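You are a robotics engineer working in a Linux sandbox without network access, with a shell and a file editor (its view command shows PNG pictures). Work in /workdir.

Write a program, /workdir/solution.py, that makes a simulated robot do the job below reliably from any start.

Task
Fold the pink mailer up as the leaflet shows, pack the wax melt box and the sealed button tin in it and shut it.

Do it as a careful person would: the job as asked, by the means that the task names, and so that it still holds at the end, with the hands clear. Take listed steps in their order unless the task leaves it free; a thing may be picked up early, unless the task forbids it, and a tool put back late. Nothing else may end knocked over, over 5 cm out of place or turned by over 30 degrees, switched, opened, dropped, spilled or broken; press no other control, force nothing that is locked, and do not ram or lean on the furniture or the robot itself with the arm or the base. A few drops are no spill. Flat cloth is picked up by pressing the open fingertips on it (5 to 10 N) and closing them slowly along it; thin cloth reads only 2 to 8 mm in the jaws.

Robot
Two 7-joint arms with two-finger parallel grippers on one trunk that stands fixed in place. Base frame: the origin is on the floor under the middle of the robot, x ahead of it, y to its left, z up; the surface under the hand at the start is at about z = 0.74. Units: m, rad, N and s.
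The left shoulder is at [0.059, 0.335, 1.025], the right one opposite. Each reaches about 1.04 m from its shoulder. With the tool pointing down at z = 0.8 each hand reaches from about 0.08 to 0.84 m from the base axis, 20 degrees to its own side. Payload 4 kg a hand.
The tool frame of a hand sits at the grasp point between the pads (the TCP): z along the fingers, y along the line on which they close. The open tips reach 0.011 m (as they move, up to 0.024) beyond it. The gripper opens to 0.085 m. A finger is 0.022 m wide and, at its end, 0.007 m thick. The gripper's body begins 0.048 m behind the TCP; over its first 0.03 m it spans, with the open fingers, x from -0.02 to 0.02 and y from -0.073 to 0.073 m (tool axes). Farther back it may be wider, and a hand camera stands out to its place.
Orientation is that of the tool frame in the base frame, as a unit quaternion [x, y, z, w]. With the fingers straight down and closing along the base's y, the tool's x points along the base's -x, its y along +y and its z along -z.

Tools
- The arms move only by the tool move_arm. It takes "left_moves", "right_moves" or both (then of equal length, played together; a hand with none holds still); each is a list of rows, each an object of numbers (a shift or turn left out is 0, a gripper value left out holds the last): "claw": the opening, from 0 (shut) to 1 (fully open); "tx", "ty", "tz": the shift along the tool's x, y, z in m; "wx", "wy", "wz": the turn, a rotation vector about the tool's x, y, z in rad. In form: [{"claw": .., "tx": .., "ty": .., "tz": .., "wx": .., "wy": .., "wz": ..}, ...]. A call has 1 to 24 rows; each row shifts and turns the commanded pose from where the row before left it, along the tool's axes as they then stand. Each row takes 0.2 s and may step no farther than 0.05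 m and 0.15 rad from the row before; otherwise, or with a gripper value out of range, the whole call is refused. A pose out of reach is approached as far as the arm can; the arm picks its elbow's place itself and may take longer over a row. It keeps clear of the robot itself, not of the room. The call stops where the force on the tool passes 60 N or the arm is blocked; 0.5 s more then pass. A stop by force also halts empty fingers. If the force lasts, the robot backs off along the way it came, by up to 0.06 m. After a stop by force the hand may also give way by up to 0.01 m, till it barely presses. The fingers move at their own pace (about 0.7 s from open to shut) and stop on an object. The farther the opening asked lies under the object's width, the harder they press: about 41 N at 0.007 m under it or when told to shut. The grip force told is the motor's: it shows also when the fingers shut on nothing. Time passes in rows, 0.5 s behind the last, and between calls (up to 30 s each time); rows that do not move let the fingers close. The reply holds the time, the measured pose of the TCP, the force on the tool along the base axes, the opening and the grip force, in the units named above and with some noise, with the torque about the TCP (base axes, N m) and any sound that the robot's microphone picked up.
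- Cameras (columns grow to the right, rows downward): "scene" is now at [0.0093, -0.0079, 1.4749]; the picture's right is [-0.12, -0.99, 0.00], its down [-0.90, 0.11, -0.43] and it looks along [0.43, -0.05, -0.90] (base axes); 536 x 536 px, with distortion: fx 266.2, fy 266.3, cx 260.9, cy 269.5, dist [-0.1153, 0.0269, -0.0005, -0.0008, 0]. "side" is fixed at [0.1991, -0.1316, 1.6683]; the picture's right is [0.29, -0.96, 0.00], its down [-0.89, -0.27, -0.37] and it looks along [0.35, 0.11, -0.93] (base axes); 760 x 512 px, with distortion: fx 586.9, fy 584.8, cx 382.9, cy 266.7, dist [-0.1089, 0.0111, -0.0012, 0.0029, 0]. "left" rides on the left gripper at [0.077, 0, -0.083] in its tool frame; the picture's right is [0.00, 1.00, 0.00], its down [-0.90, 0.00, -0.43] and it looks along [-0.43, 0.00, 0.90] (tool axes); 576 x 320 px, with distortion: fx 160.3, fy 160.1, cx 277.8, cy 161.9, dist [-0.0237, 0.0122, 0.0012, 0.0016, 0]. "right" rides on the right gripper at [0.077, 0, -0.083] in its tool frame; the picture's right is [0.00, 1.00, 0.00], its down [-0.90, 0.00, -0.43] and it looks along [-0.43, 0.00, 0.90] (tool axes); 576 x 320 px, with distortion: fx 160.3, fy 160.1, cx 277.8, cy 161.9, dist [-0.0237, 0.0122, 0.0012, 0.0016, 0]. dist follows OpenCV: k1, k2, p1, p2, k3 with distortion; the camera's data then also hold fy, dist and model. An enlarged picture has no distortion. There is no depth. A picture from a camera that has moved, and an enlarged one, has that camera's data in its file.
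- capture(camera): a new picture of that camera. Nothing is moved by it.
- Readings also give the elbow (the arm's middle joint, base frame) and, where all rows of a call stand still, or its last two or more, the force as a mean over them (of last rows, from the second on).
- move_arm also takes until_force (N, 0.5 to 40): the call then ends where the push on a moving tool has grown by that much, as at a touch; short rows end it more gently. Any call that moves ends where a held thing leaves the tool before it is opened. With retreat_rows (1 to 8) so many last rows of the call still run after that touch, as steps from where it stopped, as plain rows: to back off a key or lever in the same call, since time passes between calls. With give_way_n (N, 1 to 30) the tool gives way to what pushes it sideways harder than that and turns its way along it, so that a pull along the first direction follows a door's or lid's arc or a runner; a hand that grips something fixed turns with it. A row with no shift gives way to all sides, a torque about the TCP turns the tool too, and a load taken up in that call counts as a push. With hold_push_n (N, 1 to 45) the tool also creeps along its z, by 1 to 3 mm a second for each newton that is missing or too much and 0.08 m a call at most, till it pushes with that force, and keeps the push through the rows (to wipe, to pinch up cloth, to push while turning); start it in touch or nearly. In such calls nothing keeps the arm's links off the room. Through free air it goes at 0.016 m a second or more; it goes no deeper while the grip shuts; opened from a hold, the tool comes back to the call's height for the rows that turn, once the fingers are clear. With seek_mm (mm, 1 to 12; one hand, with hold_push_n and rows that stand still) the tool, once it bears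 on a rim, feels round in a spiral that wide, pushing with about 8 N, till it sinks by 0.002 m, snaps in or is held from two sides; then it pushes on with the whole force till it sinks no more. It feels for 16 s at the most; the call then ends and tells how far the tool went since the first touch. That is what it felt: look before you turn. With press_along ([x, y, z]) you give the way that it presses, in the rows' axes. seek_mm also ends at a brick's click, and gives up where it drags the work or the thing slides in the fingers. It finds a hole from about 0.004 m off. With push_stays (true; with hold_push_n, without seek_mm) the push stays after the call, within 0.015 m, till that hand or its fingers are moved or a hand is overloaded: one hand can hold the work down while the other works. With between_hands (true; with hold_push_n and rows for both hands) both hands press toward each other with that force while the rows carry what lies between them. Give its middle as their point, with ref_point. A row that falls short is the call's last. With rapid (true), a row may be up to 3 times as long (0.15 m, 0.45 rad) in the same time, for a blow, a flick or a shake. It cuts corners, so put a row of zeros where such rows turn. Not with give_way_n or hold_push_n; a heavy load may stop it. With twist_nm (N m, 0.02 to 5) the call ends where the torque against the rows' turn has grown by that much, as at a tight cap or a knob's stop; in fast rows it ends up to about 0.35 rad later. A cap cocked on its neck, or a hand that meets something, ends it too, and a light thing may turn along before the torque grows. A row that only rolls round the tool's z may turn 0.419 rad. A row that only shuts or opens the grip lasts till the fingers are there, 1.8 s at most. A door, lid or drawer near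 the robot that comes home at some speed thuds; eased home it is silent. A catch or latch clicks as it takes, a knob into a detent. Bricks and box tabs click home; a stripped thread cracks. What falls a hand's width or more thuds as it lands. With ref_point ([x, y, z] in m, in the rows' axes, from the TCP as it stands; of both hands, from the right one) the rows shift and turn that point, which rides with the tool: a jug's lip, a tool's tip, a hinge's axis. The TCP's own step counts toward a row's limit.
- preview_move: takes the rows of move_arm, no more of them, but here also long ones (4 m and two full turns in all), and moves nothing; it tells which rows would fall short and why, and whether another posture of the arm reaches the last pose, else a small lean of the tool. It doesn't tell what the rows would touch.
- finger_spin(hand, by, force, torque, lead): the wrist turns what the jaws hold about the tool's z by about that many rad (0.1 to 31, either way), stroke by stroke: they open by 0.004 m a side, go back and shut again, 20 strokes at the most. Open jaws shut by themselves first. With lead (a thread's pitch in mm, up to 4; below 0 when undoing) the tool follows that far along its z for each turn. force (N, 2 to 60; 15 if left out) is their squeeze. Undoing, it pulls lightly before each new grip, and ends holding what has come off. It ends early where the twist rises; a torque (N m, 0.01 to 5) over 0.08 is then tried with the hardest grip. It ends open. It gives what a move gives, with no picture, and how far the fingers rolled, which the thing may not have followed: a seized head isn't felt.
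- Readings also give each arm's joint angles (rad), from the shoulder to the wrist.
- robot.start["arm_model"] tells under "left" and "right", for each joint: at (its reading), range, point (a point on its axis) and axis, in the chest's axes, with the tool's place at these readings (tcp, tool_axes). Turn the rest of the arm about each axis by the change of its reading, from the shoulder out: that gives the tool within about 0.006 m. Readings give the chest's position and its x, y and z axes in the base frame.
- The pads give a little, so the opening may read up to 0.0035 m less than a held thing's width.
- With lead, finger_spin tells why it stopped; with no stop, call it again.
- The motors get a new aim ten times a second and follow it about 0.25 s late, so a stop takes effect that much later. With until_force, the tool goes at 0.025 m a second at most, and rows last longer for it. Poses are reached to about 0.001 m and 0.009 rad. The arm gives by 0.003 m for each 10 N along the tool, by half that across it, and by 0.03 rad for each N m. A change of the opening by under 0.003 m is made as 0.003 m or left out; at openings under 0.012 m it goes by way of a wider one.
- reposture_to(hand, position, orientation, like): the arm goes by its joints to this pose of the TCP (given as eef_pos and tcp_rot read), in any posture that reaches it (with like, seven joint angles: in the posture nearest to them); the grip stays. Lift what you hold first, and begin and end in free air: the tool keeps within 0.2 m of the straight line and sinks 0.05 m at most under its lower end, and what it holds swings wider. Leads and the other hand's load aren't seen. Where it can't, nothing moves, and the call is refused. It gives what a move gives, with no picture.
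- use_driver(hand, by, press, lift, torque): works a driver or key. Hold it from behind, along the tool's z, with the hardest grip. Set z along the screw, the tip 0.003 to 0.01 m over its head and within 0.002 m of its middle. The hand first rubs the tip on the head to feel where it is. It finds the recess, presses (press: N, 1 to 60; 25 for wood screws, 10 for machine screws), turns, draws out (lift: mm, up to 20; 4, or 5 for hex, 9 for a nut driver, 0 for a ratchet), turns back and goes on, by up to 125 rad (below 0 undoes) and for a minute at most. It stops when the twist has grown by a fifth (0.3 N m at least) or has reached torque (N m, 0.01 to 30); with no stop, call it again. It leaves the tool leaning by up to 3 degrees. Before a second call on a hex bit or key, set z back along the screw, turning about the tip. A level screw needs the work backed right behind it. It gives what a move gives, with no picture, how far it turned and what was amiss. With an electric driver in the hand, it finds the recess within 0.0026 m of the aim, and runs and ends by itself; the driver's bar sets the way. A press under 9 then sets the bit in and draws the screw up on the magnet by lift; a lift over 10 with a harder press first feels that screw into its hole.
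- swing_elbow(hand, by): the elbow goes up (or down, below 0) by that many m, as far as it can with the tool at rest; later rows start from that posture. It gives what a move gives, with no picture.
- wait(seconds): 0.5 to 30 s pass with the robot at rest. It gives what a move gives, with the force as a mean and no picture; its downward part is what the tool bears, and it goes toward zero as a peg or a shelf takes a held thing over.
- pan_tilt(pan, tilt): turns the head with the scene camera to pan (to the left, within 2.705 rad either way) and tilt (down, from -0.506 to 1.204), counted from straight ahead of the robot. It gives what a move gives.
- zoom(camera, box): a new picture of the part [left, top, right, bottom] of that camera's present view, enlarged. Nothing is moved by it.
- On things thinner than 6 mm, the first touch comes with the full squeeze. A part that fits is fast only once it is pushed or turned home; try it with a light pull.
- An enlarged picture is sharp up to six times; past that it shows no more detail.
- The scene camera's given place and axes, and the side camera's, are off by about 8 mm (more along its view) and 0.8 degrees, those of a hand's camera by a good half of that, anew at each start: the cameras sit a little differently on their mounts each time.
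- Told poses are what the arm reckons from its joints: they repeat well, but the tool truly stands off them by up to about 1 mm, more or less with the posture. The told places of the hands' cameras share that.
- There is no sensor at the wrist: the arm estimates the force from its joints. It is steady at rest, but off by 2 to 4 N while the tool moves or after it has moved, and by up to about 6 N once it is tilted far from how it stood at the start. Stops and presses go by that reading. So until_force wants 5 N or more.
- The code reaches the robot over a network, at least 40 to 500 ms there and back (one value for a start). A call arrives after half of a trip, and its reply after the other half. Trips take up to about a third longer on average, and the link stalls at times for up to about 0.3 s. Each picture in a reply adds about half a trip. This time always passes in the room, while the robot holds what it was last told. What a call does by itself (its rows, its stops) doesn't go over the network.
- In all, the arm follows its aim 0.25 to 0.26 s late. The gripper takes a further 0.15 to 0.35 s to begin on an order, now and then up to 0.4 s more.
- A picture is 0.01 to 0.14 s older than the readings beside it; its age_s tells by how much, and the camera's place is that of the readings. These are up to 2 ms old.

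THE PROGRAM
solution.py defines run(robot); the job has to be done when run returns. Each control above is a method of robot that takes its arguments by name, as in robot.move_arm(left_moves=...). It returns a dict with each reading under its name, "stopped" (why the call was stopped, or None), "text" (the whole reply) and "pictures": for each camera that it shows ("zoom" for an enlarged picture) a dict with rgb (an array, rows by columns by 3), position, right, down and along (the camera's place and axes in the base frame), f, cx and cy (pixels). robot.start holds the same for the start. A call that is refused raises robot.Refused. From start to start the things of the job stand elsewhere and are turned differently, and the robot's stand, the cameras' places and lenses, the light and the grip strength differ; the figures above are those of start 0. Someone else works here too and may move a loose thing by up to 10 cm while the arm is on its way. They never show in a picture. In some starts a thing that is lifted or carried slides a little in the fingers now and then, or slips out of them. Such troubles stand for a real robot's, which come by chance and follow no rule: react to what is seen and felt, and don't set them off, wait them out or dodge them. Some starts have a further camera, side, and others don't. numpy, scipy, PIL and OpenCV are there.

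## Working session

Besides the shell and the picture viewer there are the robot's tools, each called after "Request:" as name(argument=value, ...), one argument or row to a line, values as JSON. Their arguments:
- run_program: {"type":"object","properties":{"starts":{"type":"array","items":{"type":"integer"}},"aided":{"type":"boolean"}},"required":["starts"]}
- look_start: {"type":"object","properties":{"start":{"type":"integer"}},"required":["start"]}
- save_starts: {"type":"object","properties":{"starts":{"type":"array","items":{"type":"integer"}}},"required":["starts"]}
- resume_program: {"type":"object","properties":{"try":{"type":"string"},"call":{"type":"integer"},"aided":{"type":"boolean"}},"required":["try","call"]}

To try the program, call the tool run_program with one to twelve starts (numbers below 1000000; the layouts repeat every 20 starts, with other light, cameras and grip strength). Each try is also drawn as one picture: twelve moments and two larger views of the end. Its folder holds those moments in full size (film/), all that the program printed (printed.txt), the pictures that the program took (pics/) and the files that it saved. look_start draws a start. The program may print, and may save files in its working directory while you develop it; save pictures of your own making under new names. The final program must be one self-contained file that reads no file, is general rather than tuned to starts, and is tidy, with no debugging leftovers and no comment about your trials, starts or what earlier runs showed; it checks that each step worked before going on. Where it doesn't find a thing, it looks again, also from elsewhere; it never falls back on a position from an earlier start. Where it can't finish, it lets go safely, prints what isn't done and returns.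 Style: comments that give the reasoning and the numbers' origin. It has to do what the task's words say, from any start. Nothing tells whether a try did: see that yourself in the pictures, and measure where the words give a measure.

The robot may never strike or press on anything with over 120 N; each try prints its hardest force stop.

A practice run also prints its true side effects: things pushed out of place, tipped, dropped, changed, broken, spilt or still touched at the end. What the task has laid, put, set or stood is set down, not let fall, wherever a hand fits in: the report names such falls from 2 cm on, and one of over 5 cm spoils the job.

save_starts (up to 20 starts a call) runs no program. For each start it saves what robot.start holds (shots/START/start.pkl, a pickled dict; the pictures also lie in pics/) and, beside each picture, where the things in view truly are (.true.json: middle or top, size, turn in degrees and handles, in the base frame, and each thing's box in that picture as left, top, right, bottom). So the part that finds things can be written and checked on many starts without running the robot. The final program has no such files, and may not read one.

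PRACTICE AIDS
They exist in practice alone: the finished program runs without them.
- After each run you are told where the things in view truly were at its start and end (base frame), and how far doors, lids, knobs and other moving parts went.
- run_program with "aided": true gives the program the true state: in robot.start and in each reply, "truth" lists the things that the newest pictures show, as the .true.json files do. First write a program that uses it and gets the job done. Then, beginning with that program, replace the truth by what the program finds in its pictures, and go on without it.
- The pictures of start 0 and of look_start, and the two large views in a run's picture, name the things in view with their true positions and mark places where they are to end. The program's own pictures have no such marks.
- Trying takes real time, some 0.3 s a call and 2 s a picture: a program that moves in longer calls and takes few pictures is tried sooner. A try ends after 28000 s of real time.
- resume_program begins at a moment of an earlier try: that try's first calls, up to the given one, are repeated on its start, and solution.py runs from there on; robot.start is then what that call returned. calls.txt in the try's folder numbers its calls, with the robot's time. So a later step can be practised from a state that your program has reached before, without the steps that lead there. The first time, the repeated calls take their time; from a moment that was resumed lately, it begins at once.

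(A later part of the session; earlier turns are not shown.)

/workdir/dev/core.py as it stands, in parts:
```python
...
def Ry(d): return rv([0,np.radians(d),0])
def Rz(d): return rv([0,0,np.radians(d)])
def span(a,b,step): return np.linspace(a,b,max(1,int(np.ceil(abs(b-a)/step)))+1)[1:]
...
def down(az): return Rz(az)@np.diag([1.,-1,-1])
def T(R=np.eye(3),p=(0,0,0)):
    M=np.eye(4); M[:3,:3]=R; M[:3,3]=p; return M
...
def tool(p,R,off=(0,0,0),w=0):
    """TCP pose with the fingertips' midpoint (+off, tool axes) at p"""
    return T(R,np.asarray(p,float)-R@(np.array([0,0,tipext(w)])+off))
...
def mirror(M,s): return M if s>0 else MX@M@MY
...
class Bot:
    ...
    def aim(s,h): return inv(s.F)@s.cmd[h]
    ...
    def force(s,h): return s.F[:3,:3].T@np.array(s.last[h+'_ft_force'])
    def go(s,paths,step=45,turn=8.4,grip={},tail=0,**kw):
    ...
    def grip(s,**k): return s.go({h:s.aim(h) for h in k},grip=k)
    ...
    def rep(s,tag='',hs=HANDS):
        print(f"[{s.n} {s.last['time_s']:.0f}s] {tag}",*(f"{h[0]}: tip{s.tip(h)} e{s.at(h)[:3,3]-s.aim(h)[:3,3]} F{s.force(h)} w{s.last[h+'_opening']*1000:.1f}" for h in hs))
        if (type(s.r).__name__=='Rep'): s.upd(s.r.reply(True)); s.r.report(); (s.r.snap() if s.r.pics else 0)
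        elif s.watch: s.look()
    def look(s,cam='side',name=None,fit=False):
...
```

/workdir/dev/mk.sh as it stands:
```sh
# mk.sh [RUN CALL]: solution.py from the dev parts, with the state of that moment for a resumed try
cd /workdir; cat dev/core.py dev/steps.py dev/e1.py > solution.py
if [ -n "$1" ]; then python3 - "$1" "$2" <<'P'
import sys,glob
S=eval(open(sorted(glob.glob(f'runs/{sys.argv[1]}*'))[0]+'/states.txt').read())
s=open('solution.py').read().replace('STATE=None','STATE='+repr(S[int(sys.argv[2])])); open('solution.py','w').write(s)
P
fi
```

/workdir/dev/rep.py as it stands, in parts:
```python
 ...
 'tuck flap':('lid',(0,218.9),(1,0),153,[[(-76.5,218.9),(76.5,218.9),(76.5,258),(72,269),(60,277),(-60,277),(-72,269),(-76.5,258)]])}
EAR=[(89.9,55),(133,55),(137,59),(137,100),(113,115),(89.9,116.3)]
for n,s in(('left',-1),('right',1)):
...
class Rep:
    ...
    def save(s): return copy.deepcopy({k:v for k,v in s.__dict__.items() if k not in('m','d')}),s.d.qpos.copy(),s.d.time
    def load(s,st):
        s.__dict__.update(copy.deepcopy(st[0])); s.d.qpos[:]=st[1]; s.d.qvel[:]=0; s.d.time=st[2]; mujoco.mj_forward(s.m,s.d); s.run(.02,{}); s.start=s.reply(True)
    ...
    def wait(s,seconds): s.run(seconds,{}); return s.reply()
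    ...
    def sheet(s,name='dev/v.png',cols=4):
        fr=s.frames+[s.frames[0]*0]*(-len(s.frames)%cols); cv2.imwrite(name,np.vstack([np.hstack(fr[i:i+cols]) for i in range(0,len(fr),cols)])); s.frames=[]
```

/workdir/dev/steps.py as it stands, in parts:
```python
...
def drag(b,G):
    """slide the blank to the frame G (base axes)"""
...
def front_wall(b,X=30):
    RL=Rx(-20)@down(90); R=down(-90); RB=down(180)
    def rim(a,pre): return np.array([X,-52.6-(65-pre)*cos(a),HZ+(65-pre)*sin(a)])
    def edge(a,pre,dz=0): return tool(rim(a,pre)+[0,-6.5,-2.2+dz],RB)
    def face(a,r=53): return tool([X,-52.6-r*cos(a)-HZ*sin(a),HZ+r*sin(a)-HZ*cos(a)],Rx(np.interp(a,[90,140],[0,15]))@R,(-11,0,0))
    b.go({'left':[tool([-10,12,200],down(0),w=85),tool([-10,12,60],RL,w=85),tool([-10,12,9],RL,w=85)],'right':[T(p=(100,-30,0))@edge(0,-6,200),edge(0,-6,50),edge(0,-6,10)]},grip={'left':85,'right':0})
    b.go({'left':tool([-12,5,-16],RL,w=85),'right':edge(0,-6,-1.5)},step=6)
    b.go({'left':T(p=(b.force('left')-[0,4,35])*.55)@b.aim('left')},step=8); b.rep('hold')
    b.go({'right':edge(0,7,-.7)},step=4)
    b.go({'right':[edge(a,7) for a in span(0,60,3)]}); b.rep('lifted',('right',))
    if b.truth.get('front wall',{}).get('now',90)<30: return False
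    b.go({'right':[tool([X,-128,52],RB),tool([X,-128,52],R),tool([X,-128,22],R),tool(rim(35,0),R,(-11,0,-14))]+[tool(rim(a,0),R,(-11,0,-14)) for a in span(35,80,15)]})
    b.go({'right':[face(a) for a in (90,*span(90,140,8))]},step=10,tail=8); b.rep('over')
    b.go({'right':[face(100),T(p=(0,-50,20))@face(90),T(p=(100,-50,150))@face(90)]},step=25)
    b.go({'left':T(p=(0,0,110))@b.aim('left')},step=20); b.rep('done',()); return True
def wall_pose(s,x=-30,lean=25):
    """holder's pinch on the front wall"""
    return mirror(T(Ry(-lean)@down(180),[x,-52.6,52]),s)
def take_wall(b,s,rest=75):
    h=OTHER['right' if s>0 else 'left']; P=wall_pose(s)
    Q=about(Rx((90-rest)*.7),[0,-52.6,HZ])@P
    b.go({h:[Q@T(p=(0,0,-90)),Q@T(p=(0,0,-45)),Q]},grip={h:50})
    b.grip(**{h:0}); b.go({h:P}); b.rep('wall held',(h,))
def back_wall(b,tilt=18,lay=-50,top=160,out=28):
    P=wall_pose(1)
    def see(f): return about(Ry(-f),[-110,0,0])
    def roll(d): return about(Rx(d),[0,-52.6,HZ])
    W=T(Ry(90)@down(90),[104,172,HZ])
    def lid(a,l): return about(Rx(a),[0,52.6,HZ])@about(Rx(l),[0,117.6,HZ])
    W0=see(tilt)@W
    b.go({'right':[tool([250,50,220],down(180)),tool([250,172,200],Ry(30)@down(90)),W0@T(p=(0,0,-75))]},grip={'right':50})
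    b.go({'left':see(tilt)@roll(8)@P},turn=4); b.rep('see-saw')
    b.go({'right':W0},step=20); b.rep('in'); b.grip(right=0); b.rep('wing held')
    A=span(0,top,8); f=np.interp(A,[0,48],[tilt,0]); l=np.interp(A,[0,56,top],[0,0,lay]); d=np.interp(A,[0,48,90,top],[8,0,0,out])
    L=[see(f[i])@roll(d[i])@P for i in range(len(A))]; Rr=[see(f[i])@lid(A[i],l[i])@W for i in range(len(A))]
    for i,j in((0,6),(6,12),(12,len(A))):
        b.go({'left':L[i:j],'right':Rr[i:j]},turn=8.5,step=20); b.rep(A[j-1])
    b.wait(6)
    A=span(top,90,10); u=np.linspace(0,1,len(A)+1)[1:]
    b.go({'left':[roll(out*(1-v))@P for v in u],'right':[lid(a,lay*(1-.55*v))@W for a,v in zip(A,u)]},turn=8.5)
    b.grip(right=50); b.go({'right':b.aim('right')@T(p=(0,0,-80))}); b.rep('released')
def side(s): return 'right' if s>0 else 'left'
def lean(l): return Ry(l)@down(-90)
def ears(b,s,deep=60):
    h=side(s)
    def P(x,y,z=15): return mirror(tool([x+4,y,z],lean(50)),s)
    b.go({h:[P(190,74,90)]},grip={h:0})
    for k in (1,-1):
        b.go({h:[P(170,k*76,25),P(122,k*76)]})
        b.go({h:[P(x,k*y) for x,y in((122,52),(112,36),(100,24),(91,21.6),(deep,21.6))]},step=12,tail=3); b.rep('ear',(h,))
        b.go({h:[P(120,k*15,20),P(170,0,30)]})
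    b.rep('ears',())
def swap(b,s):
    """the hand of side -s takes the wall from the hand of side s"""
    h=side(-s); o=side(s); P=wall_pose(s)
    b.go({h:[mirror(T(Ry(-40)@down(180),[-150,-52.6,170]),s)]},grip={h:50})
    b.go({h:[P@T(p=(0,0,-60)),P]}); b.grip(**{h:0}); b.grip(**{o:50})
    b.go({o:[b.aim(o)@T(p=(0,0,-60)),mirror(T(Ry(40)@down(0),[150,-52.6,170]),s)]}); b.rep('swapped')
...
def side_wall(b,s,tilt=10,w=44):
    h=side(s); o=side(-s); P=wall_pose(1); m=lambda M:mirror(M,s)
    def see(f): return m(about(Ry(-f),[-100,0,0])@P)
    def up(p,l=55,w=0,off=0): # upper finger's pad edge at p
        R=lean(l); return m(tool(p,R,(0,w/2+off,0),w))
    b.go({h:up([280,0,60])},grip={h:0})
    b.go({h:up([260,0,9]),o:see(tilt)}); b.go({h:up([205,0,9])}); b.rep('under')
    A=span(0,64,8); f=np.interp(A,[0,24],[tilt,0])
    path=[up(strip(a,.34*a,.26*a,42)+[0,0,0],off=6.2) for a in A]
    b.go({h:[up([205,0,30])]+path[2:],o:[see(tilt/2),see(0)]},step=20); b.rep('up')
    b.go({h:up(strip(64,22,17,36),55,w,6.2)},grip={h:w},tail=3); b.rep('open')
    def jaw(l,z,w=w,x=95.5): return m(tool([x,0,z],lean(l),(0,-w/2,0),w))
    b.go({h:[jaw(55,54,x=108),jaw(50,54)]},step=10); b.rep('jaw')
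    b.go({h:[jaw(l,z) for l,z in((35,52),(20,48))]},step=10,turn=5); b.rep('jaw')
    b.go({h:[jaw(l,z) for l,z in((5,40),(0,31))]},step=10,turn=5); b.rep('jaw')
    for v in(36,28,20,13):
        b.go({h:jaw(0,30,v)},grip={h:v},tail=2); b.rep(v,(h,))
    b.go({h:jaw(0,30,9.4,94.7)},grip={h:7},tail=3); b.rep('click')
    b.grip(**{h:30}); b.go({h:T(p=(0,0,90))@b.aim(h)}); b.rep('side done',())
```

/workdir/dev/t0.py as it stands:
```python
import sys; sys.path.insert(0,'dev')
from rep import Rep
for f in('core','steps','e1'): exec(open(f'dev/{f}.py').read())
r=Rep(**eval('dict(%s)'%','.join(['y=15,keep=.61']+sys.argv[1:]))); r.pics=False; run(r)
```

```bash
cd /workdir; sed -i 's/EAR=\[(89.9,55),(133,55)/EAR=[(89.9,55.8),(133,55.8)/' dev/rep.py; python3 - <<'E'
s=open('dev/steps.py').read()
s=s.replace("b.go({'left':T(p=(0,0,110))@b.aim('left')},step=20); b.rep('done',())","b.go({'left':[tool([-10,12,9],RL,w=85),tool([-10,12,120],RL,w=85)]},step=20); b.rep('done',())")
s=s.replace("top=160,out=28","top=150,out=25")
i=s.index("    b.wait(6)"); j=s.index("    b.grip(right=50); b.go({'right':b.aim('right')@T(p=(0,0,-80))})")
s=s[:i]+'''    E=b.aim('right')
    for d in(8,14,20):
        b.go({'right':T(p=(0,-.3*d,-.95*d))@E},step=4); b.rep(d)
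        if b.force('right')[2]>27: break
    b.wait(10); b.rep('held')
    A=span(top,92,10); u=np.linspace(0,1,len(A)+1)[1:]
    b.go({'left':[roll(out*(1-v))@P for v in u],'right':[lid(a,lay*(1-.5*v))@W for a,v in zip(A,u)]})
'''+s[j:]
s=s.replace("b.go({'left':L[i:j],'right':Rr[i:j]},turn=8.5,step=20)","b.go({'left':L[i:j],'right':Rr[i:j]},step=20)")
s=s.replace("for i,j in((0,6),(6,12),(12,len(A))):","for i,j in((0,len(A)),):")
s=s.replace("b.go({'right':W0},step=20); b.rep('in'); b.grip(right=0); b.rep('wing held')","b.go({'right':W0},step=20); b.grip(right=0)")
open('dev/steps.py','w').write(s)
E
cat > dev/e1.py <<'E'
def run(robot):
    b=Bot(robot); b.look(fit=True); b.watch=False
    drag(b,T(Rz(-88),[410,-10,740])); b.look(fit=True); print(b.F[:2])
    if not front_wall(b): return
    b.look(fit=True)
    take_wall(b,1); b.watch=True; back_wall(b); ears(b,1)
E
python3 dev/t0.py 'yaw=-104,xy=(.445,-.04),mu_t=.45' | cut -c1-250 | tail -28
```

```text
    A: front 82/81, Louter 3/0, Ltop 11/0, Llidwing 2/0 | base [413.8  -3.6 775.9] [-88.9 -13.8   0. ]
[26 50s] 150.0 l: tip[-21.3 -67.8  26.8] e[-1.6 -2.8 -0.3] F[-3.2 -5.4 -0.7] w2.5 r: tip[81.2 -9.7 89.5] e[1.5 3.3 2.1] F[2.9 6.4 3.9] w2.0
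    C: base-Lbackear 16, base-Rbackear 16, Lbackear-Louter 6, Lfrontear-Louter 8, L.apad-front 50, L.bpad-front 51, Rbackear-Router 6, R.apad-lid 46, R.apad-Rlidwing 162, R.bpad-lid 38, R.bpad-Rlidwing 156 [left j4=2.52]
    A: front 66/80, back 138/80, lid -38/-15, Lbackear -4/0, Rbackear -4/0 | base [410.1 -10.4 741.6] [-90.1   0.    0.2]
[27 51s] 8 l: tip[-21.5 -68.5  26.8] e[-1.9 -3.4 -0.3] F[-3.5 -6.4 -0.6] w2.4 r: tip[ 81.3 -11.6  82.2] e[1.6 3.8 2.4] F[3.  7.3 4.5] w2.2
    C: base-Lbackear 29, base-Rbackear 29, Lbackear-Louter 7, L.apad-front 44, L.bpad-front 51, Rbackear-Router 7, R.apad-lid 13, R.apad-Rlidwing 93, R.bpad-Rlidwing 75 [left j4=2.52]
    A: front 66/80, back 140/82, lid -40/-17, Lbackear -6/0, Rbackear -6/0 | base [409.3 -10.6 741.5] [-90.5   0.    0.2]
[28 52s] 14 l: tip[-21.7 -69.   26.7] e[-2.  -3.8 -0.3] F[-3.7 -7.3 -0.6] w2.4 r: tip[ 81.3 -12.9  76.8] e[1.6 4.3 2.7] F[3.  8.1 5. ] w2.2
    C: base-Lbackear 32, base-Rbackear 32, Lbackear-Louter 5, L.apad-front 41, L.bpad-front 44, Rbackear-Router 5, R.apad-lid 26, R.apad-Rlidwing 100, R.bpad-Rlidwing 88 [left j4=2.52]
    A: front 66/80, back 142/83, lid -41/-17, Lbackear -7/0, Rbackear -7/0 | base [408.6 -10.7 741.9] [-90.7   0.    0.6]
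[29 52s] 20 l: tip[-21.8 -69.5  26.7] e[-2.1 -4.3 -0.3] F[-4.  -8.3 -0.6] w2.4 r: tip[ 81.5 -14.3  71.4] e[1.8 4.7 3. ] F[3.5 8.9 5.6] w1.4
    C: base-Lbackear 44, base-Rbackear 44, Lbackear-Louter 5, L.apad-front 39, L.bpad-front 44, Rbackear-Router 5, R.apad-lid 31, R.apad-Rlidwing 108, R.bpad-Rlidwing 99 [left j4=2.52]
    A: front 67/80, back 143/84, lid -42/-18, Lbackear -9/0, Rbackear -9/0 | base [407.9 -10.9 742.2] [-91.    0.    0.9]
[30 62s] held l: tip[-21.  -68.4  26.3] e[-1.3 -3.3 -0.8] F[-2.6 -6.3 -1.6] w2.5 r: tip[ 80.9 -15.3  71. ] e[1.2 3.6 2.6] F[2.3 6.9 5. ] w2.3
    C: base-Lbackear 36, base-Rbackear 36, Lbackear-Louter 5, L.apad-front 50, L.bpad-front 55, Rbackear-Router 15, R.alink-Rbackear 8, R.apad-lid 60, R.apad-Rlidwing 139, R.bpad-Rlidwing 134 [left j4=2.52]
    A: front 78/80, back 138/85, lid -49/-24, Lbackear -3/0 | base [408.  -10.3 752.6] [-90.5   0.   12.3]
[33 65s] released l: tip[-19.8 -52.6  29.9] e[-0. -0.  0.] F[-0. -0.  0.] w2.5 r: tip[162.9  71.6 116.4] e[0. 0. 0.] F[-0.1 -0.   0. ] w50.0
    C: base-Lbackear 8, base-Rbackear 8, Lbackear-Louter 2, L.apad-front 49, L.bpad-front 49, Rbackear-Router 7, R.alink-Rbackear 1, R.apad-lid 9, R.apad-Rlidwing 55, R.bpad-lid 4, R.bpad-Rlidwing 56 [left j4=2.52]
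    A: front 89/87, back 77/79, lid -25/-24 | base [414.1 -10.5 742.3] [-89.5  -0.3  -0.5]
[36 73s] ear r: tip[65.3 20.9 15.5] e[ 1.3 -0.7  0.5] F[ 2.4 -1.4  1. ] w0.0
    C: L.apad-front 51, L.bpad-front 50, R.afol-Rbackear 1, R.bpad-Rbackear 5
    A: front 89/87, back 77/79, lid -25/-24, Rbackear 134/75 | base [415.1  -8.2 742.3] [-88.8   0.3  -0.5]
[39 78s] ear r: tip[ 65.6 -20.8  15.1] e[1.6 0.8 0.1] F[3.  1.5 0.2] w0.0
    C: L.apad-front 47, L.bpad-front 46, R.bpad-Rbackear 3, R.bpad-Rfrontear 7 [right j4=2.34]
    A: front 89/87, back 77/79, lid -25/-24, Rfrontear 139/78, Rbackear 75/75 | base [413.1  -8.4 742.1] [-89.6   0.2  -0.6]
[40 79s] ears
    C: L.apad-front 42, L.bpad-front 42, R.bpad-Rfrontear 3
    A: front 89/87, back 77/79, lid -25/-24, Rfrontear 78/78, Rbackear 75/75 | base [414.1 -10.  742.1] [-89.4   0.   -0.8]
```

```bash
cd /workdir; python3 - <<'E'
s=open('dev/steps.py').read()
i=s.index("    A=span(top,92,10)"); j=s.index("def side(s)")
s=s[:i]+'''    b.go({'right':E}); b.grip(right=25)
    A=span(top,94,10); u=np.linspace(0,1,len(A)+1)[1:]
    b.go({'left':[roll(out*(1-v))@P for v in u],'right':[lid(a,lay*(1-.5*v))@W for a,v in zip(A,u)]})
    b.grip(right=55); b.go({'right':b.aim('right')@T(p=(0,0,-80))}); b.rep('released')
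'''+s[j:]
open('dev/steps.py','w').write(s)
E
sed -i 's/\[410,-10,740\]/[432,-10,740]/' dev/e1.py
python3 dev/t0.py 'yaw=-104,xy=(.445,-.04),mu_t=.45' | cut -c1-250 | tail -13;  sh dev/mk.sh
```

```text
    A: front 78/80, back 138/84, lid -49/-24, Lbackear -3/0 | base [427.6 -10.3 752.6] [-90.2   0.   12.3]
[35 66s] released l: tip[-19.7 -52.6  30.1] e[-0.  -0.   0.2] F[-0.1 -0.1  0.3] w2.5 r: tip[163.9  67.6 117. ] e[0. 0. 0.] F[-0.1 -0.   0. ] w55.0
    C: base-Lbackear 8, base-Rbackear 16, Lbackear-Louter 2, L.apad-front 45, L.bpad-front 50, Rbackear-Router 7, R.alink-Rbackear 4, R.apad-lid 8, R.apad-Rlidwing 48, R.bpad-Rlidwing 44 [left j4=2.47]
    A: front 89/80, back 83/84, lid -25/-24 | base [433.7 -10.1 742.1] [-89.    0.   -0.8]
[38 74s] ear r: tip[65.3 20.8 15.4] e[ 1.3 -0.8  0.4] F[ 2.4 -1.5  0.8] w0.0
    C: L.apad-front 54, L.bpad-front 53, R.afol-Rbackear 1, R.bpad-Rbackear 5
    A: front 89/80, back 81/84, lid -25/-24, Rbackear 135/76 | base [434.7  -8.4 742.1] [-88.4   0.   -0.8]
[41 79s] ear r: tip[ 65.6 -20.8  15.1] e[1.6 0.8 0.1] F[3.  1.5 0.3] w0.0
    C: L.apad-front 44, L.bpad-front 45, R.bpad-Rbackear 4, R.bpad-Rfrontear 6
    A: front 89/80, back 83/84, lid -25/-24, Rfrontear 139/78, Rbackear 76/76 | base [432.7  -8.5 742.1] [-89.2   0.   -0.8]
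[42 80s] ears
    C: L.apad-front 44, L.bpad-front 47, R.bpad-Rfrontear 4
    A: front 89/80, back 83/84, lid -25/-24, Rfrontear 78/78, Rbackear 76/76 | base [433.7  -9.9 742.1] [-89.    0.   -0.9]
```

Request:
run_program(
  starts=[0],
  aided=true,
)

```text
start 0: the program ran to its end; ended at 112 s after 50 calls; force stops 0; side effects: order box front is still touched; picture: runs/028_start0/film.png
truly, at the start (base frame, m): pink mailer middle [0.445, -0.039, 0.741], turned -104.0 degrees; wax melt box middle [0.638, 0.145, 0.748], turned -112.0 degrees; pink mailer inside top [0.449, -0.04, 0.743], turned -104.0 degrees; sealed button tin middle [0.599, -0.323, 0.748], turned -141.0 degrees; pink mailer right back ear middle [0.5, -0.168, 0.741], turned to 0.0 degrees (shut 90.0, open 0.0); pink mailer right inner wall middle [0.399, -0.231, 0.741], turned to 0.0 degrees (shut 90.0, open 0.0); pink mailer right wall top middle [0.407, -0.196, 0.741], turned to 0.0 degrees (shut 90.0, open 0.0); pink mailer right outer wall middle [0.416, -0.161, 0.741], turned to -0.0 degrees (shut 90.0, open 0.0); pink mailer right lid wing middle [0.584, -0.181, 0.741], turned to 0.0 degrees (shut 90.0, open 0.0); pink mailer right front ear middle [0.338, -0.129, 0.741], turned to -0.0 degrees (shut 90.0, open 0.0); pink mailer back wall middle [0.528, -0.059, 0.741], turned to -0.0 degrees (shut 90.0, open 0.0); pink mailer left inner wall middle [0.492, 0.153, 0.741], turned to 0.0 degrees (shut 90.0, open 0.0); pink mailer left wall top middle [0.484, 0.118, 0.741], turned to 0.0 degrees (shut 90.0, open 0.0); pink mailer left front ear middle [0.391, 0.091, 0.741], turned to -0.0 degrees (shut 90.0, open 0.0); pink mailer lid middle [0.609, -0.079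, 0.741], turned to -0.0 degrees (shut 90.0, open 0.0); pink mailer left outer wall middle [0.475, 0.084, 0.741], turned to -0.0 degrees (shut 90.0, open 0.0)
truly, at the end (base frame, m): pink mailer middle [0.437, -0.011, 0.742], turned -92.0 degrees; wax melt box middle [0.639, 0.171, 0.748], turned -113.0 degrees; pink mailer inside top [0.441, -0.011, 0.743], turned -92.0 degrees; sealed button tin middle [0.599, -0.323, 0.748], turned -141.0 degrees; pink mailer front wall middle [0.385, -0.01, 0.774], turned to 89.9 degrees (shut 90.0, open 0.0); pink mailer right inner wall middle [0.432, -0.208, 0.742], turned to 0.0 degrees (shut 90.0, open 0.0); pink mailer right wall top middle [0.433, -0.173, 0.742], turned to -0.0 degrees (shut 90.0, open 0.0); pink mailer right outer wall middle [0.434, -0.137, 0.742], turned to 0.0 degrees (shut 90.0, open 0.0); pink mailer left front ear middle [0.387, 0.103, 0.773], turned to -1.0 degrees (shut 90.0, open 0.0); pink mailer right front ear middle [0.405, -0.106, 0.773], turned to 76.5 degrees (shut 90.0, open 0.0); pink mailer right back ear middle [0.502, -0.123, 0.771], turned to -31.3 degrees (shut 90.0, open 0.0); pink mailer back wall middle [0.493, -0.013, 0.774], turned to 84.6 degrees (shut 90.0, open 0.0); pink mailer left outer wall middle [0.441, 0.115, 0.742], turned to 0.1 degrees (shut 90.0, open 0.0); pink mailer right lid wing middle [0.519, -0.119, 0.85], turned to 0.6 degrees (shut 90.0, open 0.0); pink mailer left back ear middle [0.508, 0.097, 0.771], turned to -31.1 degrees (shut 90.0, open 0.0); pink mailer lid middle [0.522, -0.014, 0.85], turned to -25.9 degrees (shut 90.0, open 0.0)
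truly, parts that move: pink mailer right back ear turns from 90 (shut) to 0 (open) degrees: 0 at the start, -58.1 to 0.3 on the way, -31.3 at the end; pink mailer right inner wall turns from 90 (shut) to 0 (open) degrees: 0 at the start, 0 to 0.1 on the way, 0 at the end; pink mailer right wall top turns from 90 (shut) to 0 (open) degrees: 0 at the start, -0.1 to 0 on the way, -0 at the end; pink mailer right outer wall turns from 90 (shut) to 0 (open) degrees: -0 at the start, -0 to 0.3 on the way, 0 at the end; pink mailer right lid wing turns from 90 (shut) to 0 (open) degrees: 0 at the start, 0 to 5.3 on the way, 0.6 at the end; pink mailer right front ear turns from 90 (shut) to 0 (open) degrees: -0 at the start, -4.2 to 142.7 on the way, 76.5 at the end; pink mailer back wall turns from 90 (shut) to 0 (open) degrees: -0 at the start, -0.5 to 156.1 on the way, 84.6 at the end; pink mailer left inner wall turns from 90 (shut) to 0 (open) degrees: 0 at the start, 0 to 0.1 on the way, 0 at the end
.4] F[ -1.  -10.1   9.2] w0.0
[13 32s] over l: tip[-10.6  11.9   5.5] e[ 3.4  8.6 19.4] F[-0.8  4.5 33. ] w85.5 r: tip[ 30.4 -24.8  35.3] e[ 0.3 -1.4  1.7] F[ 0.5 -2.8  4.6] w0.0
[15 38s] done
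   mailer [ 0.4 -0.3  2. ] -92.0 0 {'front wall': 74.0}
[19 48s] wall held l: tip[-19.9 -52.2  30.2] e[-0.2  0.4  0.2] F[-1.5 -0.8  0.6] w2.9
[22 58s] see-saw l: tip[-34.1 -57.2  56.8] e[-0.5 -0.6  1. ] F[-1.3 -0.3  0.7] w2.9 r: tip[144.8 171.4  84.8] e[ 0.5 -0.6  0.7] F[0.8 4.5 1.8] w50.1
   mailer [-10.6  -0.6  33. ] -91.0 12 {'front wall': 82.4, 'L outer wall': 2.8, 'L wall top': 7.6}
[27 69s] 150.0 l: tip[-23.  -66.3  28.3] e[-3.3 -1.6  1.1] F[-5.8 -3.1  5. ] w2.9 r: tip[ 82.9 -10.8  95.5] e[3.3 2.1 8. ] F[ 6.4 10.  17.7] w3.2
   mailer [-4.5 -1.4  1. ] -91.0 0 {'back wall': 140.3, 'front wall': 65.3, 'lid': -37.7, 'R back ear': -6.3}
[29 71s] 8 l: tip[-23.  -66.4  28.2] e[-3.2 -1.7  1. ] F[-5.1 -3.1  3.8] w2.9 r: tip[ 82.9 -14.2  91. ] e[ 3.2  1.2 10.9] F[ 4.4  9.7 24.1] w3.6
   mailer [-4.5 -1.4  2. ] -91.0 0 {'back wall': 145.1, 'front wall': 65.3, 'lid': -42.3, 'R back ear': -17.0}
[31 73s] 14 l: tip[-22.8 -66.4  28.2] e[-3.  -1.7  1. ] F[-5.3 -2.8  5.2] w2.9 r: tip[ 82.8 -16.9  87.2] e[ 3.2  0.3 12.8] F[ 9.4  9.2 28.5] w3.6
   mailer [-4.5 -1.4  1. ] -91.0 0 {'back wall': 149.4, 'front wall': 65.3, 'lid': -46.4, 'R back ear': -27.9}
[33 84s] held l: tip[-22.4 -66.   27.9] e[-2.6 -1.3  0.7] F[-5.1 -1.9  3.3] w2.9 r: tip[ 82.5 -18.7  79.9] e[ 2.9 -1.3  5.5] F[ 8.6  6.4 12.5] w3.2
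   mailer [-4.5 -1.4  1. ] -91.0 0 {'back wall': 156.1, 'front wall': 65.4, 'lid': -54.9, 'R back ear': -58.1}
[39 92s] released l: tip[-20.  -51.8  31. ] e[-0.4  0.8  1. ] F[-0.5  0.4  5.5] w2.9 r: tip[164.9  66.4 116.8] e[ 1.1 -1.2 -0.2] F[0.3 3.7 1.7] w54.9
   mailer [-2.6  0.6  2. ] -92.0 0 {'back wall': 87.2, 'front wall': 89.8, 'L back ear': -31.1, 'lid': -25.6, 'R back ear': -31.1}
[43 102s] ear r: tip[64.9 20.8 14.7] e[ 0.9 -0.8 -0.3] F[-1.9  2.4  1.4] w0.0
   mailer [-3.6 -0.4  2. ] -92.0 0 {'back wall': 86.0, 'front wall': 89.9, 'L back ear': -31.1, 'lid': -25.8, 'R back ear': -31.3}
[47 109s] ear r: tip[ 65.  -22.1  15.5] e[ 1.  -0.5  0.5] F[1.2 2.3 1.1] w0.0
   mailer [-3.6 -0.4  2. ] -92.0 0 {'back wall': 84.8, 'front wall': 89.9, 'L back ear': -31.1, 'lid': -25.9, 'R back ear': -31.3, 'R front ear': 142.7}
[49 112s] ears
   mailer [-3.6 -0.4  2. ] -92.0 0 {'back wall': 84.6, 'front wall': 89.9, 'L back ear': -31.1, 'lid': -25.9, 'R back ear': -31.3, 'R front ear': 76.5}
```

```bash
cd /workdir; sed -n '/see-saw/,/held/p' runs/028_start0/printed.txt | cut -c1-230
```

```text
[22 58s] see-saw l: tip[-34.1 -57.2  56.8] e[-0.5 -0.6  1. ] F[-1.3 -0.3  0.7] w2.9 r: tip[144.8 171.4  84.8] e[ 0.5 -0.6  0.7] F[0.8 4.5 1.8] w50.1
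   mailer [-10.6  -0.6  33. ] -91.0 12 {'front wall': 82.4, 'L outer wall': 2.8, 'L wall top': 7.6}
[27 69s] 150.0 l: tip[-23.  -66.3  28.3] e[-3.3 -1.6  1.1] F[-5.8 -3.1  5. ] w2.9 r: tip[ 82.9 -10.8  95.5] e[3.3 2.1 8. ] F[ 6.4 10.  17.7] w3.2
   mailer [-4.5 -1.4  1. ] -91.0 0 {'back wall': 140.3, 'front wall': 65.3, 'lid': -37.7, 'R back ear': -6.3}
[29 71s] 8 l: tip[-23.  -66.4  28.2] e[-3.2 -1.7  1. ] F[-5.1 -3.1  3.8] w2.9 r: tip[ 82.9 -14.2  91. ] e[ 3.2  1.2 10.9] F[ 4.4  9.7 24.1] w3.6
   mailer [-4.5 -1.4  2. ] -91.0 0 {'back wall': 145.1, 'front wall': 65.3, 'lid': -42.3, 'R back ear': -17.0}
[31 73s] 14 l: tip[-22.8 -66.4  28.2] e[-3.  -1.7  1. ] F[-5.3 -2.8  5.2] w2.9 r: tip[ 82.8 -16.9  87.2] e[ 3.2  0.3 12.8] F[ 9.4  9.2 28.5] w3.6
   mailer [-4.5 -1.4  1. ] -91.0 0 {'back wall': 149.4, 'front wall': 65.3, 'lid': -46.4, 'R back ear': -27.9}
[33 84s] held l: tip[-22.4 -66.   27.9] e[-2.6 -1.3  0.7] F[-5.1 -1.9  3.3] w2.9 r: tip[ 82.5 -18.7  79.9] e[ 2.9 -1.3  5.5] F[ 8.6  6.4 12.5] w3.2
```

```bash
cd /workdir; python3 - <<'E'
s=open('dev/steps.py').read()
i=s.index("def ears"); j=s.index("def swap")
s=s[:i]+'''def ears(b,s):
    h=side(s)
    def P(x,y,z=15,yaw=0): return mirror(tool([x+4,y,z],Rz(yaw)@lean(50)),s)
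    b.go({h:[P(200,97,90),P(170,97,25),P(118,97)]},grip={h:0})
    b.go({h:[P(*v) for v in((122,72),(122,52),(112,36),(100,24),(88,21,15,-10),(70,24,15,-20),(53,34,15,-25))]},step=12,tail=2); b.rep('ear',(h,))
    b.go({h:[P(75,15,15,-10),P(120,10,20),P(170,0,30),P(170,-76,25),P(122,-76)]})
    b.go({h:[P(*v) for v in((122,-52),(112,-36),(100,-24),(91,-21.6),(58,-22.5))]},step=12,tail=2); b.rep('ear',(h,))
    b.go({h:[P(120,-15,20),P(190,0,60)]})
    b.rep('ears',())
'''+s[j:]
open('dev/steps.py','w').write(s)
E
cat > dev/t1.py <<'E'
import sys,pickle; sys.path.insert(0,'dev')
from rep import Rep
for f in('core','steps'): exec(open(f'dev/{f}.py').read())
r=Rep(y=15,keep=.61,ang={'front wall':75,'back wall':86,'lid':-25,'left back ear':-31,'right back ear':-31}); r.pics=False; b=Bot(r); b.look(fit=True)
b.go({'left':T(Ry(-40)@down(180),[-150,-52.6,170])}); take_wall(b,1)
ears(b,1); swap(b,-1); ears(b,-1)
pickle.dump((r.save(),b.cmd,b.w,b.F),open('dev/s_ears.pkl','wb'))
E
cat > dev/t2.py <<'E'
import sys,pickle; sys.path.insert(0,'dev')
from rep import Rep
for f in('core','steps'): exec(open(f'dev/{f}.py').read())
r=Rep(y=15,keep=.61); st,cmd,w,F=pickle.load(open('dev/s_ears.pkl','rb')); r.load(st); b=Bot(r); b.cmd,b.w,b.F=cmd,w,F; r.pics=True; r.cam=dict(az=-90,el=12,at=(-90,0,60),span=380)
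side_wall(b,-1); r.sheet()
E
python3 dev/t1.py | cut -c1-220; python3 dev/t2.py | cut -c1-220
```

```text
[6 11s] wall held l: tip[-19.7 -52.6  30.3] e[-0.  -0.   0.3] F[-0.  -0.   0.6] w2.5
    C: L.apad-front 42, L.bpad-front 43 [left j4=2.33]
    A: front 90/75, back 85/86, lid -26/-25, Lbackear -31/-31, Rbackear -31/-31 | base [430.1   0.  741.5] [-90.   -0.   -0.2]
[8 17s] ear r: tip[59.4 32.9 15.5] e[ 2.4 -1.1  0.6] F[ 4.5 -2.1  1.1] w0.0
    C: L.apad-front 47, L.bpad-front 47, R.afol-Rbackear 1, R.apad-Rbackear 0, R.bpad-Rbackear 6
    A: front 89/75, back 79/86, lid -26/-25, Lbackear -31/-31, Rbackear 148/74 | base [432.2   4.  741.6] [-88.7   0.   -0.3]
[10 23s] ear r: tip[ 63.5 -21.6  15.1] e[1.5 0.9 0.1] F[2.8 1.7 0.2] w0.0
    C: L.apad-front 52, L.bpad-front 49, R.bpad-Rbackear 4, R.bpad-Rfrontear 5
    A: front 90/75, back 85/86, lid -26/-25, Lbackear -31/-31, Rfrontear 143/81, Rbackear 74/74 | base [429.1   1.8 741.5] [-90.2   0.   -0.2]
[11 24s] ears
    C: L.apad-front 41, L.bpad-front 45, R.bpad-Rfrontear 3
    A: front 89/75, back 85/86, lid -26/-25, Lbackear -31/-31, Rfrontear 81/81, Rbackear 74/74 | base [430.1   0.4 741.6] [-90.1  -0.   -0.3]
[17 35s] swapped l: tip[-136.4  -52.6  153.8] e[-0. -0.  0.] F[ 0.1  0.  -0.1] w50.0 r: tip[ 19.7 -52.6  30.2] e[ 0.  -0.   0.3] F[ 0.  -0.   0.6] w2.6
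    C: L.apad-front 44, L.bpad-front 45, R.apad-front 41, R.bpad-front 41
    A: front 89/75, back 85/86, lid -26/-25, Lbackear -31/-31, Rfrontear 81/81, Rbackear 74/74 | base [430.1   0.2 741.9] [-90.   -0.   -0.6]
[20 47s] ear l: tip[-59.4  33.   15.5] e[-2.4 -1.1  0.5] F[-4.5 -2.   1. ] w0.0
    C: L.apad-Lbackear 8, L.bfol-Lbackear 1, R.apad-front 50, R.bpad-front 49
    A: front 89/75, back 80/86, lid -26/-25, Lbackear 148/74, Rfrontear 81/81, Rbackear 74/74 | base [432.3  -3.6 742.1] [-91.3  -0.   -0.9]
[22 53s] ear l: tip[-63.6 -21.7  14.9] e[-1.6  0.8 -0.1] F[-3.   1.6 -0.2] w0.0
    C: L.apad-Lbackear 4, L.apad-Lfrontear 6, R.apad-front 48, R.bpad-front 48
    A: front 89/75, back 85/86, lid -26/-25, Lfrontear 144/81, Lbackear 74/74, Rfrontear 81/81, Rbackear 74/74 | base [429.1  -1.7 742.4] [-89.8  -0.2  -0.8]
[23 54s] ears
    C: L.apad-Lfrontear 4, R.apad-front 41, R.bpad-front 42
    A: front 89/75, back 85/86, lid -26/-25, Lfrontear 81/81, Lbackear 74/74, Rfrontear 81/81, Rbackear 74/74 | base [430.1  -0.2 742.2] [-90.   -0.   -0.9]
[3 56s] under l: tip[-205.   -0.    9.] e[ 0. -0.  0.] F[-0.1  0.  -0. ] w0.0 r: tip[ 26.2 -52.6  43.6] e[-0.  -0.   0.3] F[-0.  -0.   0.5] w2.6
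    C: R.apad-front 41, R.bpad-front 42
    A: front 88/75, back 85/86, lid -26/-25, Lfrontear 81/81, Lbackear 74/74, Rfrontear 81/81, Rbackear 74/74, Router 9/0 | base [430.   -2.4 758. ] [-90.    9.   -2.2]
[4 58s] up l: tip[-118.7   -0.   102.9] e[-0.5  0.   0.2] F[-1.1 -0.   0.3] w0.0 r: tip[ 20.2 -52.6  30.2] e[ 0.5 -0.   0.2] F[ 1.  -0.   0.4] w2.6
    C: Lbackear-Louter 1, Lfrontear-Louter 2, L.apad-Linner 1, L.bfol-Linner 1, R.apad-front 42, R.bpad-front 43
    A: front 89/75, back 82/86, lid -26/-25, Lfrontear 86/81, Lbackear 82/74, Louter 59/27, Ltop 26/7, Linner 20/3, Rfrontear 81/81, Rbackear 74/74 | base [430.1  -0.8 742.3] [-90.1  -0.   -1. ]
[5 59s] open l: tip[-132.1   -0.1   78.9] e[-0.4 -0.1  0.1] F[-0.8 -0.1  0.3] w44.0 r: tip[ 20.1 -52.5  30.3] e[0.4 0.1 0.3] F[0.8 0.1 0.6] w2.5
    C: Lbackear-Louter 1, Lfrontear-Louter 1, L.apad-Linner 2, L.bpad-Linner 2, R.apad-front 43, R.bpad-front 42
    A: front 89/75, back 83/86, lid -26/-25, Lfrontear 85/81, Lbackear 81/74, Louter 52/27, Ltop 34/17, Linner 28/13, Rfrontear 81/81, Rbackear 74/74 | base [430.2  -0.7 742.3] [-90.1  -0.   -1.1]
[6 60s] jaw l: tip[-82.2  -0.   72. ] e[-0.8 -0.   1.1] F[-1.6 -0.   2.1] w44.2 r: tip[ 20.5 -52.5  29.6] e[ 0.8  0.  -0.4] F[ 1.5  0.1 -0.6] w2.5
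    C: Lbackear-Louter 1, Lfrontear-Louter 1, L.apad-Louter 16, L.apad-Ltop 3, L.bpad-Linner 2, R.apad-front 45, R.bpad-front 45
    A: front 90/75, back 83/86, lid -26/-25, Lfrontear 89/81, Lbackear 88/74, Louter 87/45, Ltop 34/17, Linner 28/13, Rfrontear 81/81, Rbackear 74/74 | base [430.2  -1.4 742.2] [-90.2  -0.4  -0.3]
[7 62s] jaw l: tip[-75.2  -0.2  56.7] e[-0.4 -0.2  1.1] F[-0.7 -0.4  2.2] w44.1 r: tip[ 19.9 -52.4  29.7] e[ 0.3  0.1 -0.3] F[ 0.5  0.3 -0.5] w2.5
    C: Lbackear-Louter 1, Lbackear-Ltop 1, Lfrontear-Louter 0, L.apad-Louter 2, L.bpad-Linner 3, R.apad-front 43, R.bpad-front 44
    A: front 89/75, back 84/86, lid -26/-25, Lfrontear 89/81, Lbackear 89/74, Louter 89/48, Ltop 60/28, Linner 44/18, Rfrontear 81/81, Rbackear 74/74 | base [430.3  -0.6 742.1] [-90.1  -0.1  -0.7]
[8 63s] jaw l: tip[-73.7  -0.1  32.1] e[-0.2 -0.1  1. ] F[-0.5 -0.1  1.9] w44.4 r: tip[ 19.9 -52.4  29.6] e[ 0.2  0.1 -0.4] F[ 0.4  0.2 -0.7] w2.5
    C: Lbackear-Louter 1, Lfrontear-Louter 0, L.apad-Louter 6, L.bpad-Linner 3, R.apad-front 42, R.bpad-front 43
    A: front 89/75, back 85/86, lid -26/-25, Lfrontear 89/81, Lbackear 89/74, Louter 88/48, Ltop 73/37, Linner 65/32, Rfrontear 81/81, Rbackear 74/74 | base [430.3  -0.6 742. ] [-90.1  -0.1  -0.6]
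[9 64s] 36 l: tip[-77.7  -0.1  31.1] e[-0.2 -0.1  1. ] F[-0.4 -0.2  1.9] w36.5
    C: Lbackear-Louter 1, Lfrontear-Louter 0, L.apad-Louter 4, L.bpad-Linner 3, R.apad-front 42, R.bpad-front 42
    A: front 89/75, back 85/86, lid -26/-25, Lfrontear 89/81, Lbackear 89/74, Louter 88/49, Ltop 75/38, Linner 71/37, Rfrontear 81/81, Rbackear 74/74 | base [430.2  -0.4 742. ] [-90.1  -0.   -0.7]
[10 65s] 28 l: tip[-81.6  -0.1  30.7] e[-0.2 -0.1  0.7] F[-0.3 -0.1  1.3] w28.6
    C: Lbackear-Linner 1, Lbackear-Louter 1, Lfrontear-Linner 1, Lfrontear-Louter 1, L.apad-Louter 4, L.bpad-Linner 3, R.apad-front 40, R.bpad-front 42
    A: front 89/75, back 85/86, lid -26/-25, Lfrontear 89/81, Lbackear 89/74, Louter 88/49, Ltop 77/41, Linner 77/41, Rfrontear 81/81, Rbackear 74/74 | base [430.1  -0.4 742.1] [-90.1  -0.   -0.8]
[11 66s] 20 l: tip[-85.4  -0.1  30.5] e[ 0.  -0.1  0.5] F[ 0.  -0.1  0.9] w20.6
    C: Lbackear-Linner 1, Lbackear-Louter 1, Lbackear-Ltop 2, Lfrontear-Linner 1, Lfrontear-Louter 1, L.apad-Louter 5, L.bpad-Linner 3, R.apad-front 41, R.bpad-front 42
    A: front 89/75, back 85/86, lid -26/-25, Lfrontear 89/81, Lbackear 89/74, Louter 89/49, Ltop 81/43, Linner 84/46, Rfrontear 81/81, Rbackear 74/74 | base [430.1  -0.1 742.2] [-90.   -0.   -0.9]
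[12 67s] 13 l: tip[-88.7  -0.1  30.3] e[ 0.2 -0.1  0.3] F[ 0.4 -0.1  0.6] w13.7
    C: base-Linner 2, Lbackear-Louter 1, Lbackear-Ltop 2, Lfrontear-Linner 2, Lfrontear-Louter 1, L.apad-Louter 5, L.bpad-Linner 4, R.apad-front 41, R.bpad-front 42
    A: front 89/75, back 85/86, lid -26/-25, Lfrontear 89/81, Lbackear 89/74, Louter 89/50, Ltop 82/44, Linner 92/51, Rfrontear 81/81, Rbackear 74/74 | base [430.1   0.1 742.2] [-90.  -0.  -1.]
[13 68s] click l: tip[-90.1   0.   30. ] e[-0.2  0.   0. ] F[-0.3  0.   0.1] w9.1 r: tip[ 19.8 -52.5  30.2] e[0.1 0.  0.2] F[0.3 0.  0.4] w2.6
    C: base-Linner 14, Lbackear-Louter 1, Lbackear-Ltop 1, Lfrontear-Linner 1, Lfrontear-Louter 0, L.apad-Louter 17, L.bpad-Linner 14, R.apad-front 43, R.bpad-front 44
    A: front 89/75, back 86/86, lid -26/-25, Lfrontear 89/81, Lbackear 89/74, Louter 90/50, Ltop 83/46, Linner 97/56, Rfrontear 81/81, Rbackear 74/74 | base [430.1  -0.3 742.3] [-90.   0.  -1.]
[15 69s] side done
    C: base-Linner 2, Lbackear-Linner 1, Lbackear-Louter 1, Lbackear-Ltop 1, Lfrontear-Linner 2, Lfrontear-Louter 1, L.apad-Louter 4, L.bpad-Linner 3, R.apad-front 40, R.bpad-front 41
    A: front 89/75, back 86/86, lid -26/-25, Lfrontear 89/81, Lbackear 89/74, Louter 89/50, Ltop 84/47, Linner 94/56, Rfrontear 81/81, Rbackear 74/74 | base [430.1  -0.1 742.4] [-90.   -0.   -1.1]
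```

View /workdir/dev/v.png

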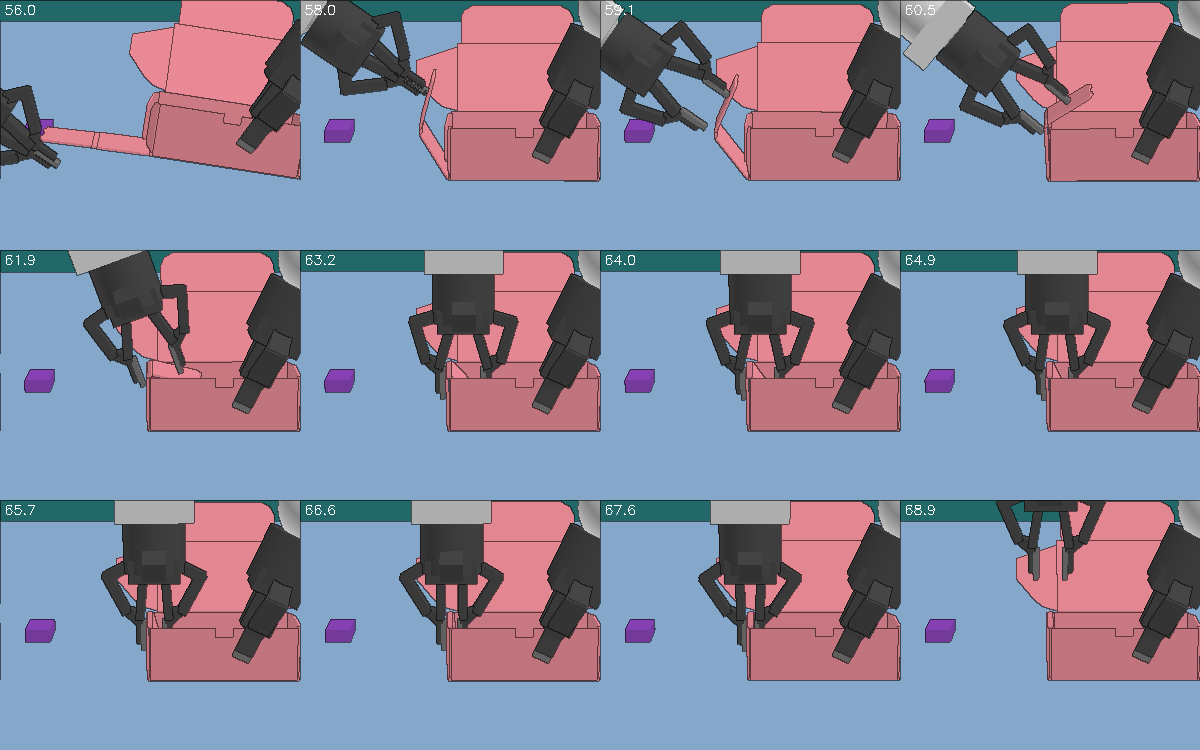

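```bash
cd /workdir; python3 - <<'E'
s=open('dev/steps.py').read()
s=s.replace("h=side(s); o=side(-s); P=wall_pose(1); m=lambda M:mirror(M,s)","h=side(s); o=side(-s); m=lambda M:mirror(M,s); P=m(b.aim(o))")
s=s.replace("b.go({h:jaw(0,30,v)},grip={h:v},tail=2); b.rep(v,(h,))","b.go({h:jaw(0,30,v)},grip={h:v},tail=2)\n    b.rep(v,(h,))")
open('dev/steps.py','w').write(s)
E
cat > dev/e1.py <<'E'
def run(robot):
    b=Bot(robot); b.look(fit=True)
    ears(b,1); swap(b,-1); b.look(fit=True); ears(b,-1); side_wall(b,-1)
    swap(b,1); b.look(fit=True); side_wall(b,1)
E
sh dev/mk.sh 028 40; grep -n "^40\|^39\|^41" runs/028_start0/calls.txt
```

```text
39:39 92.3 s move_arm
40:40 92.6 s capture
41:41 97.2 s move_arm
```

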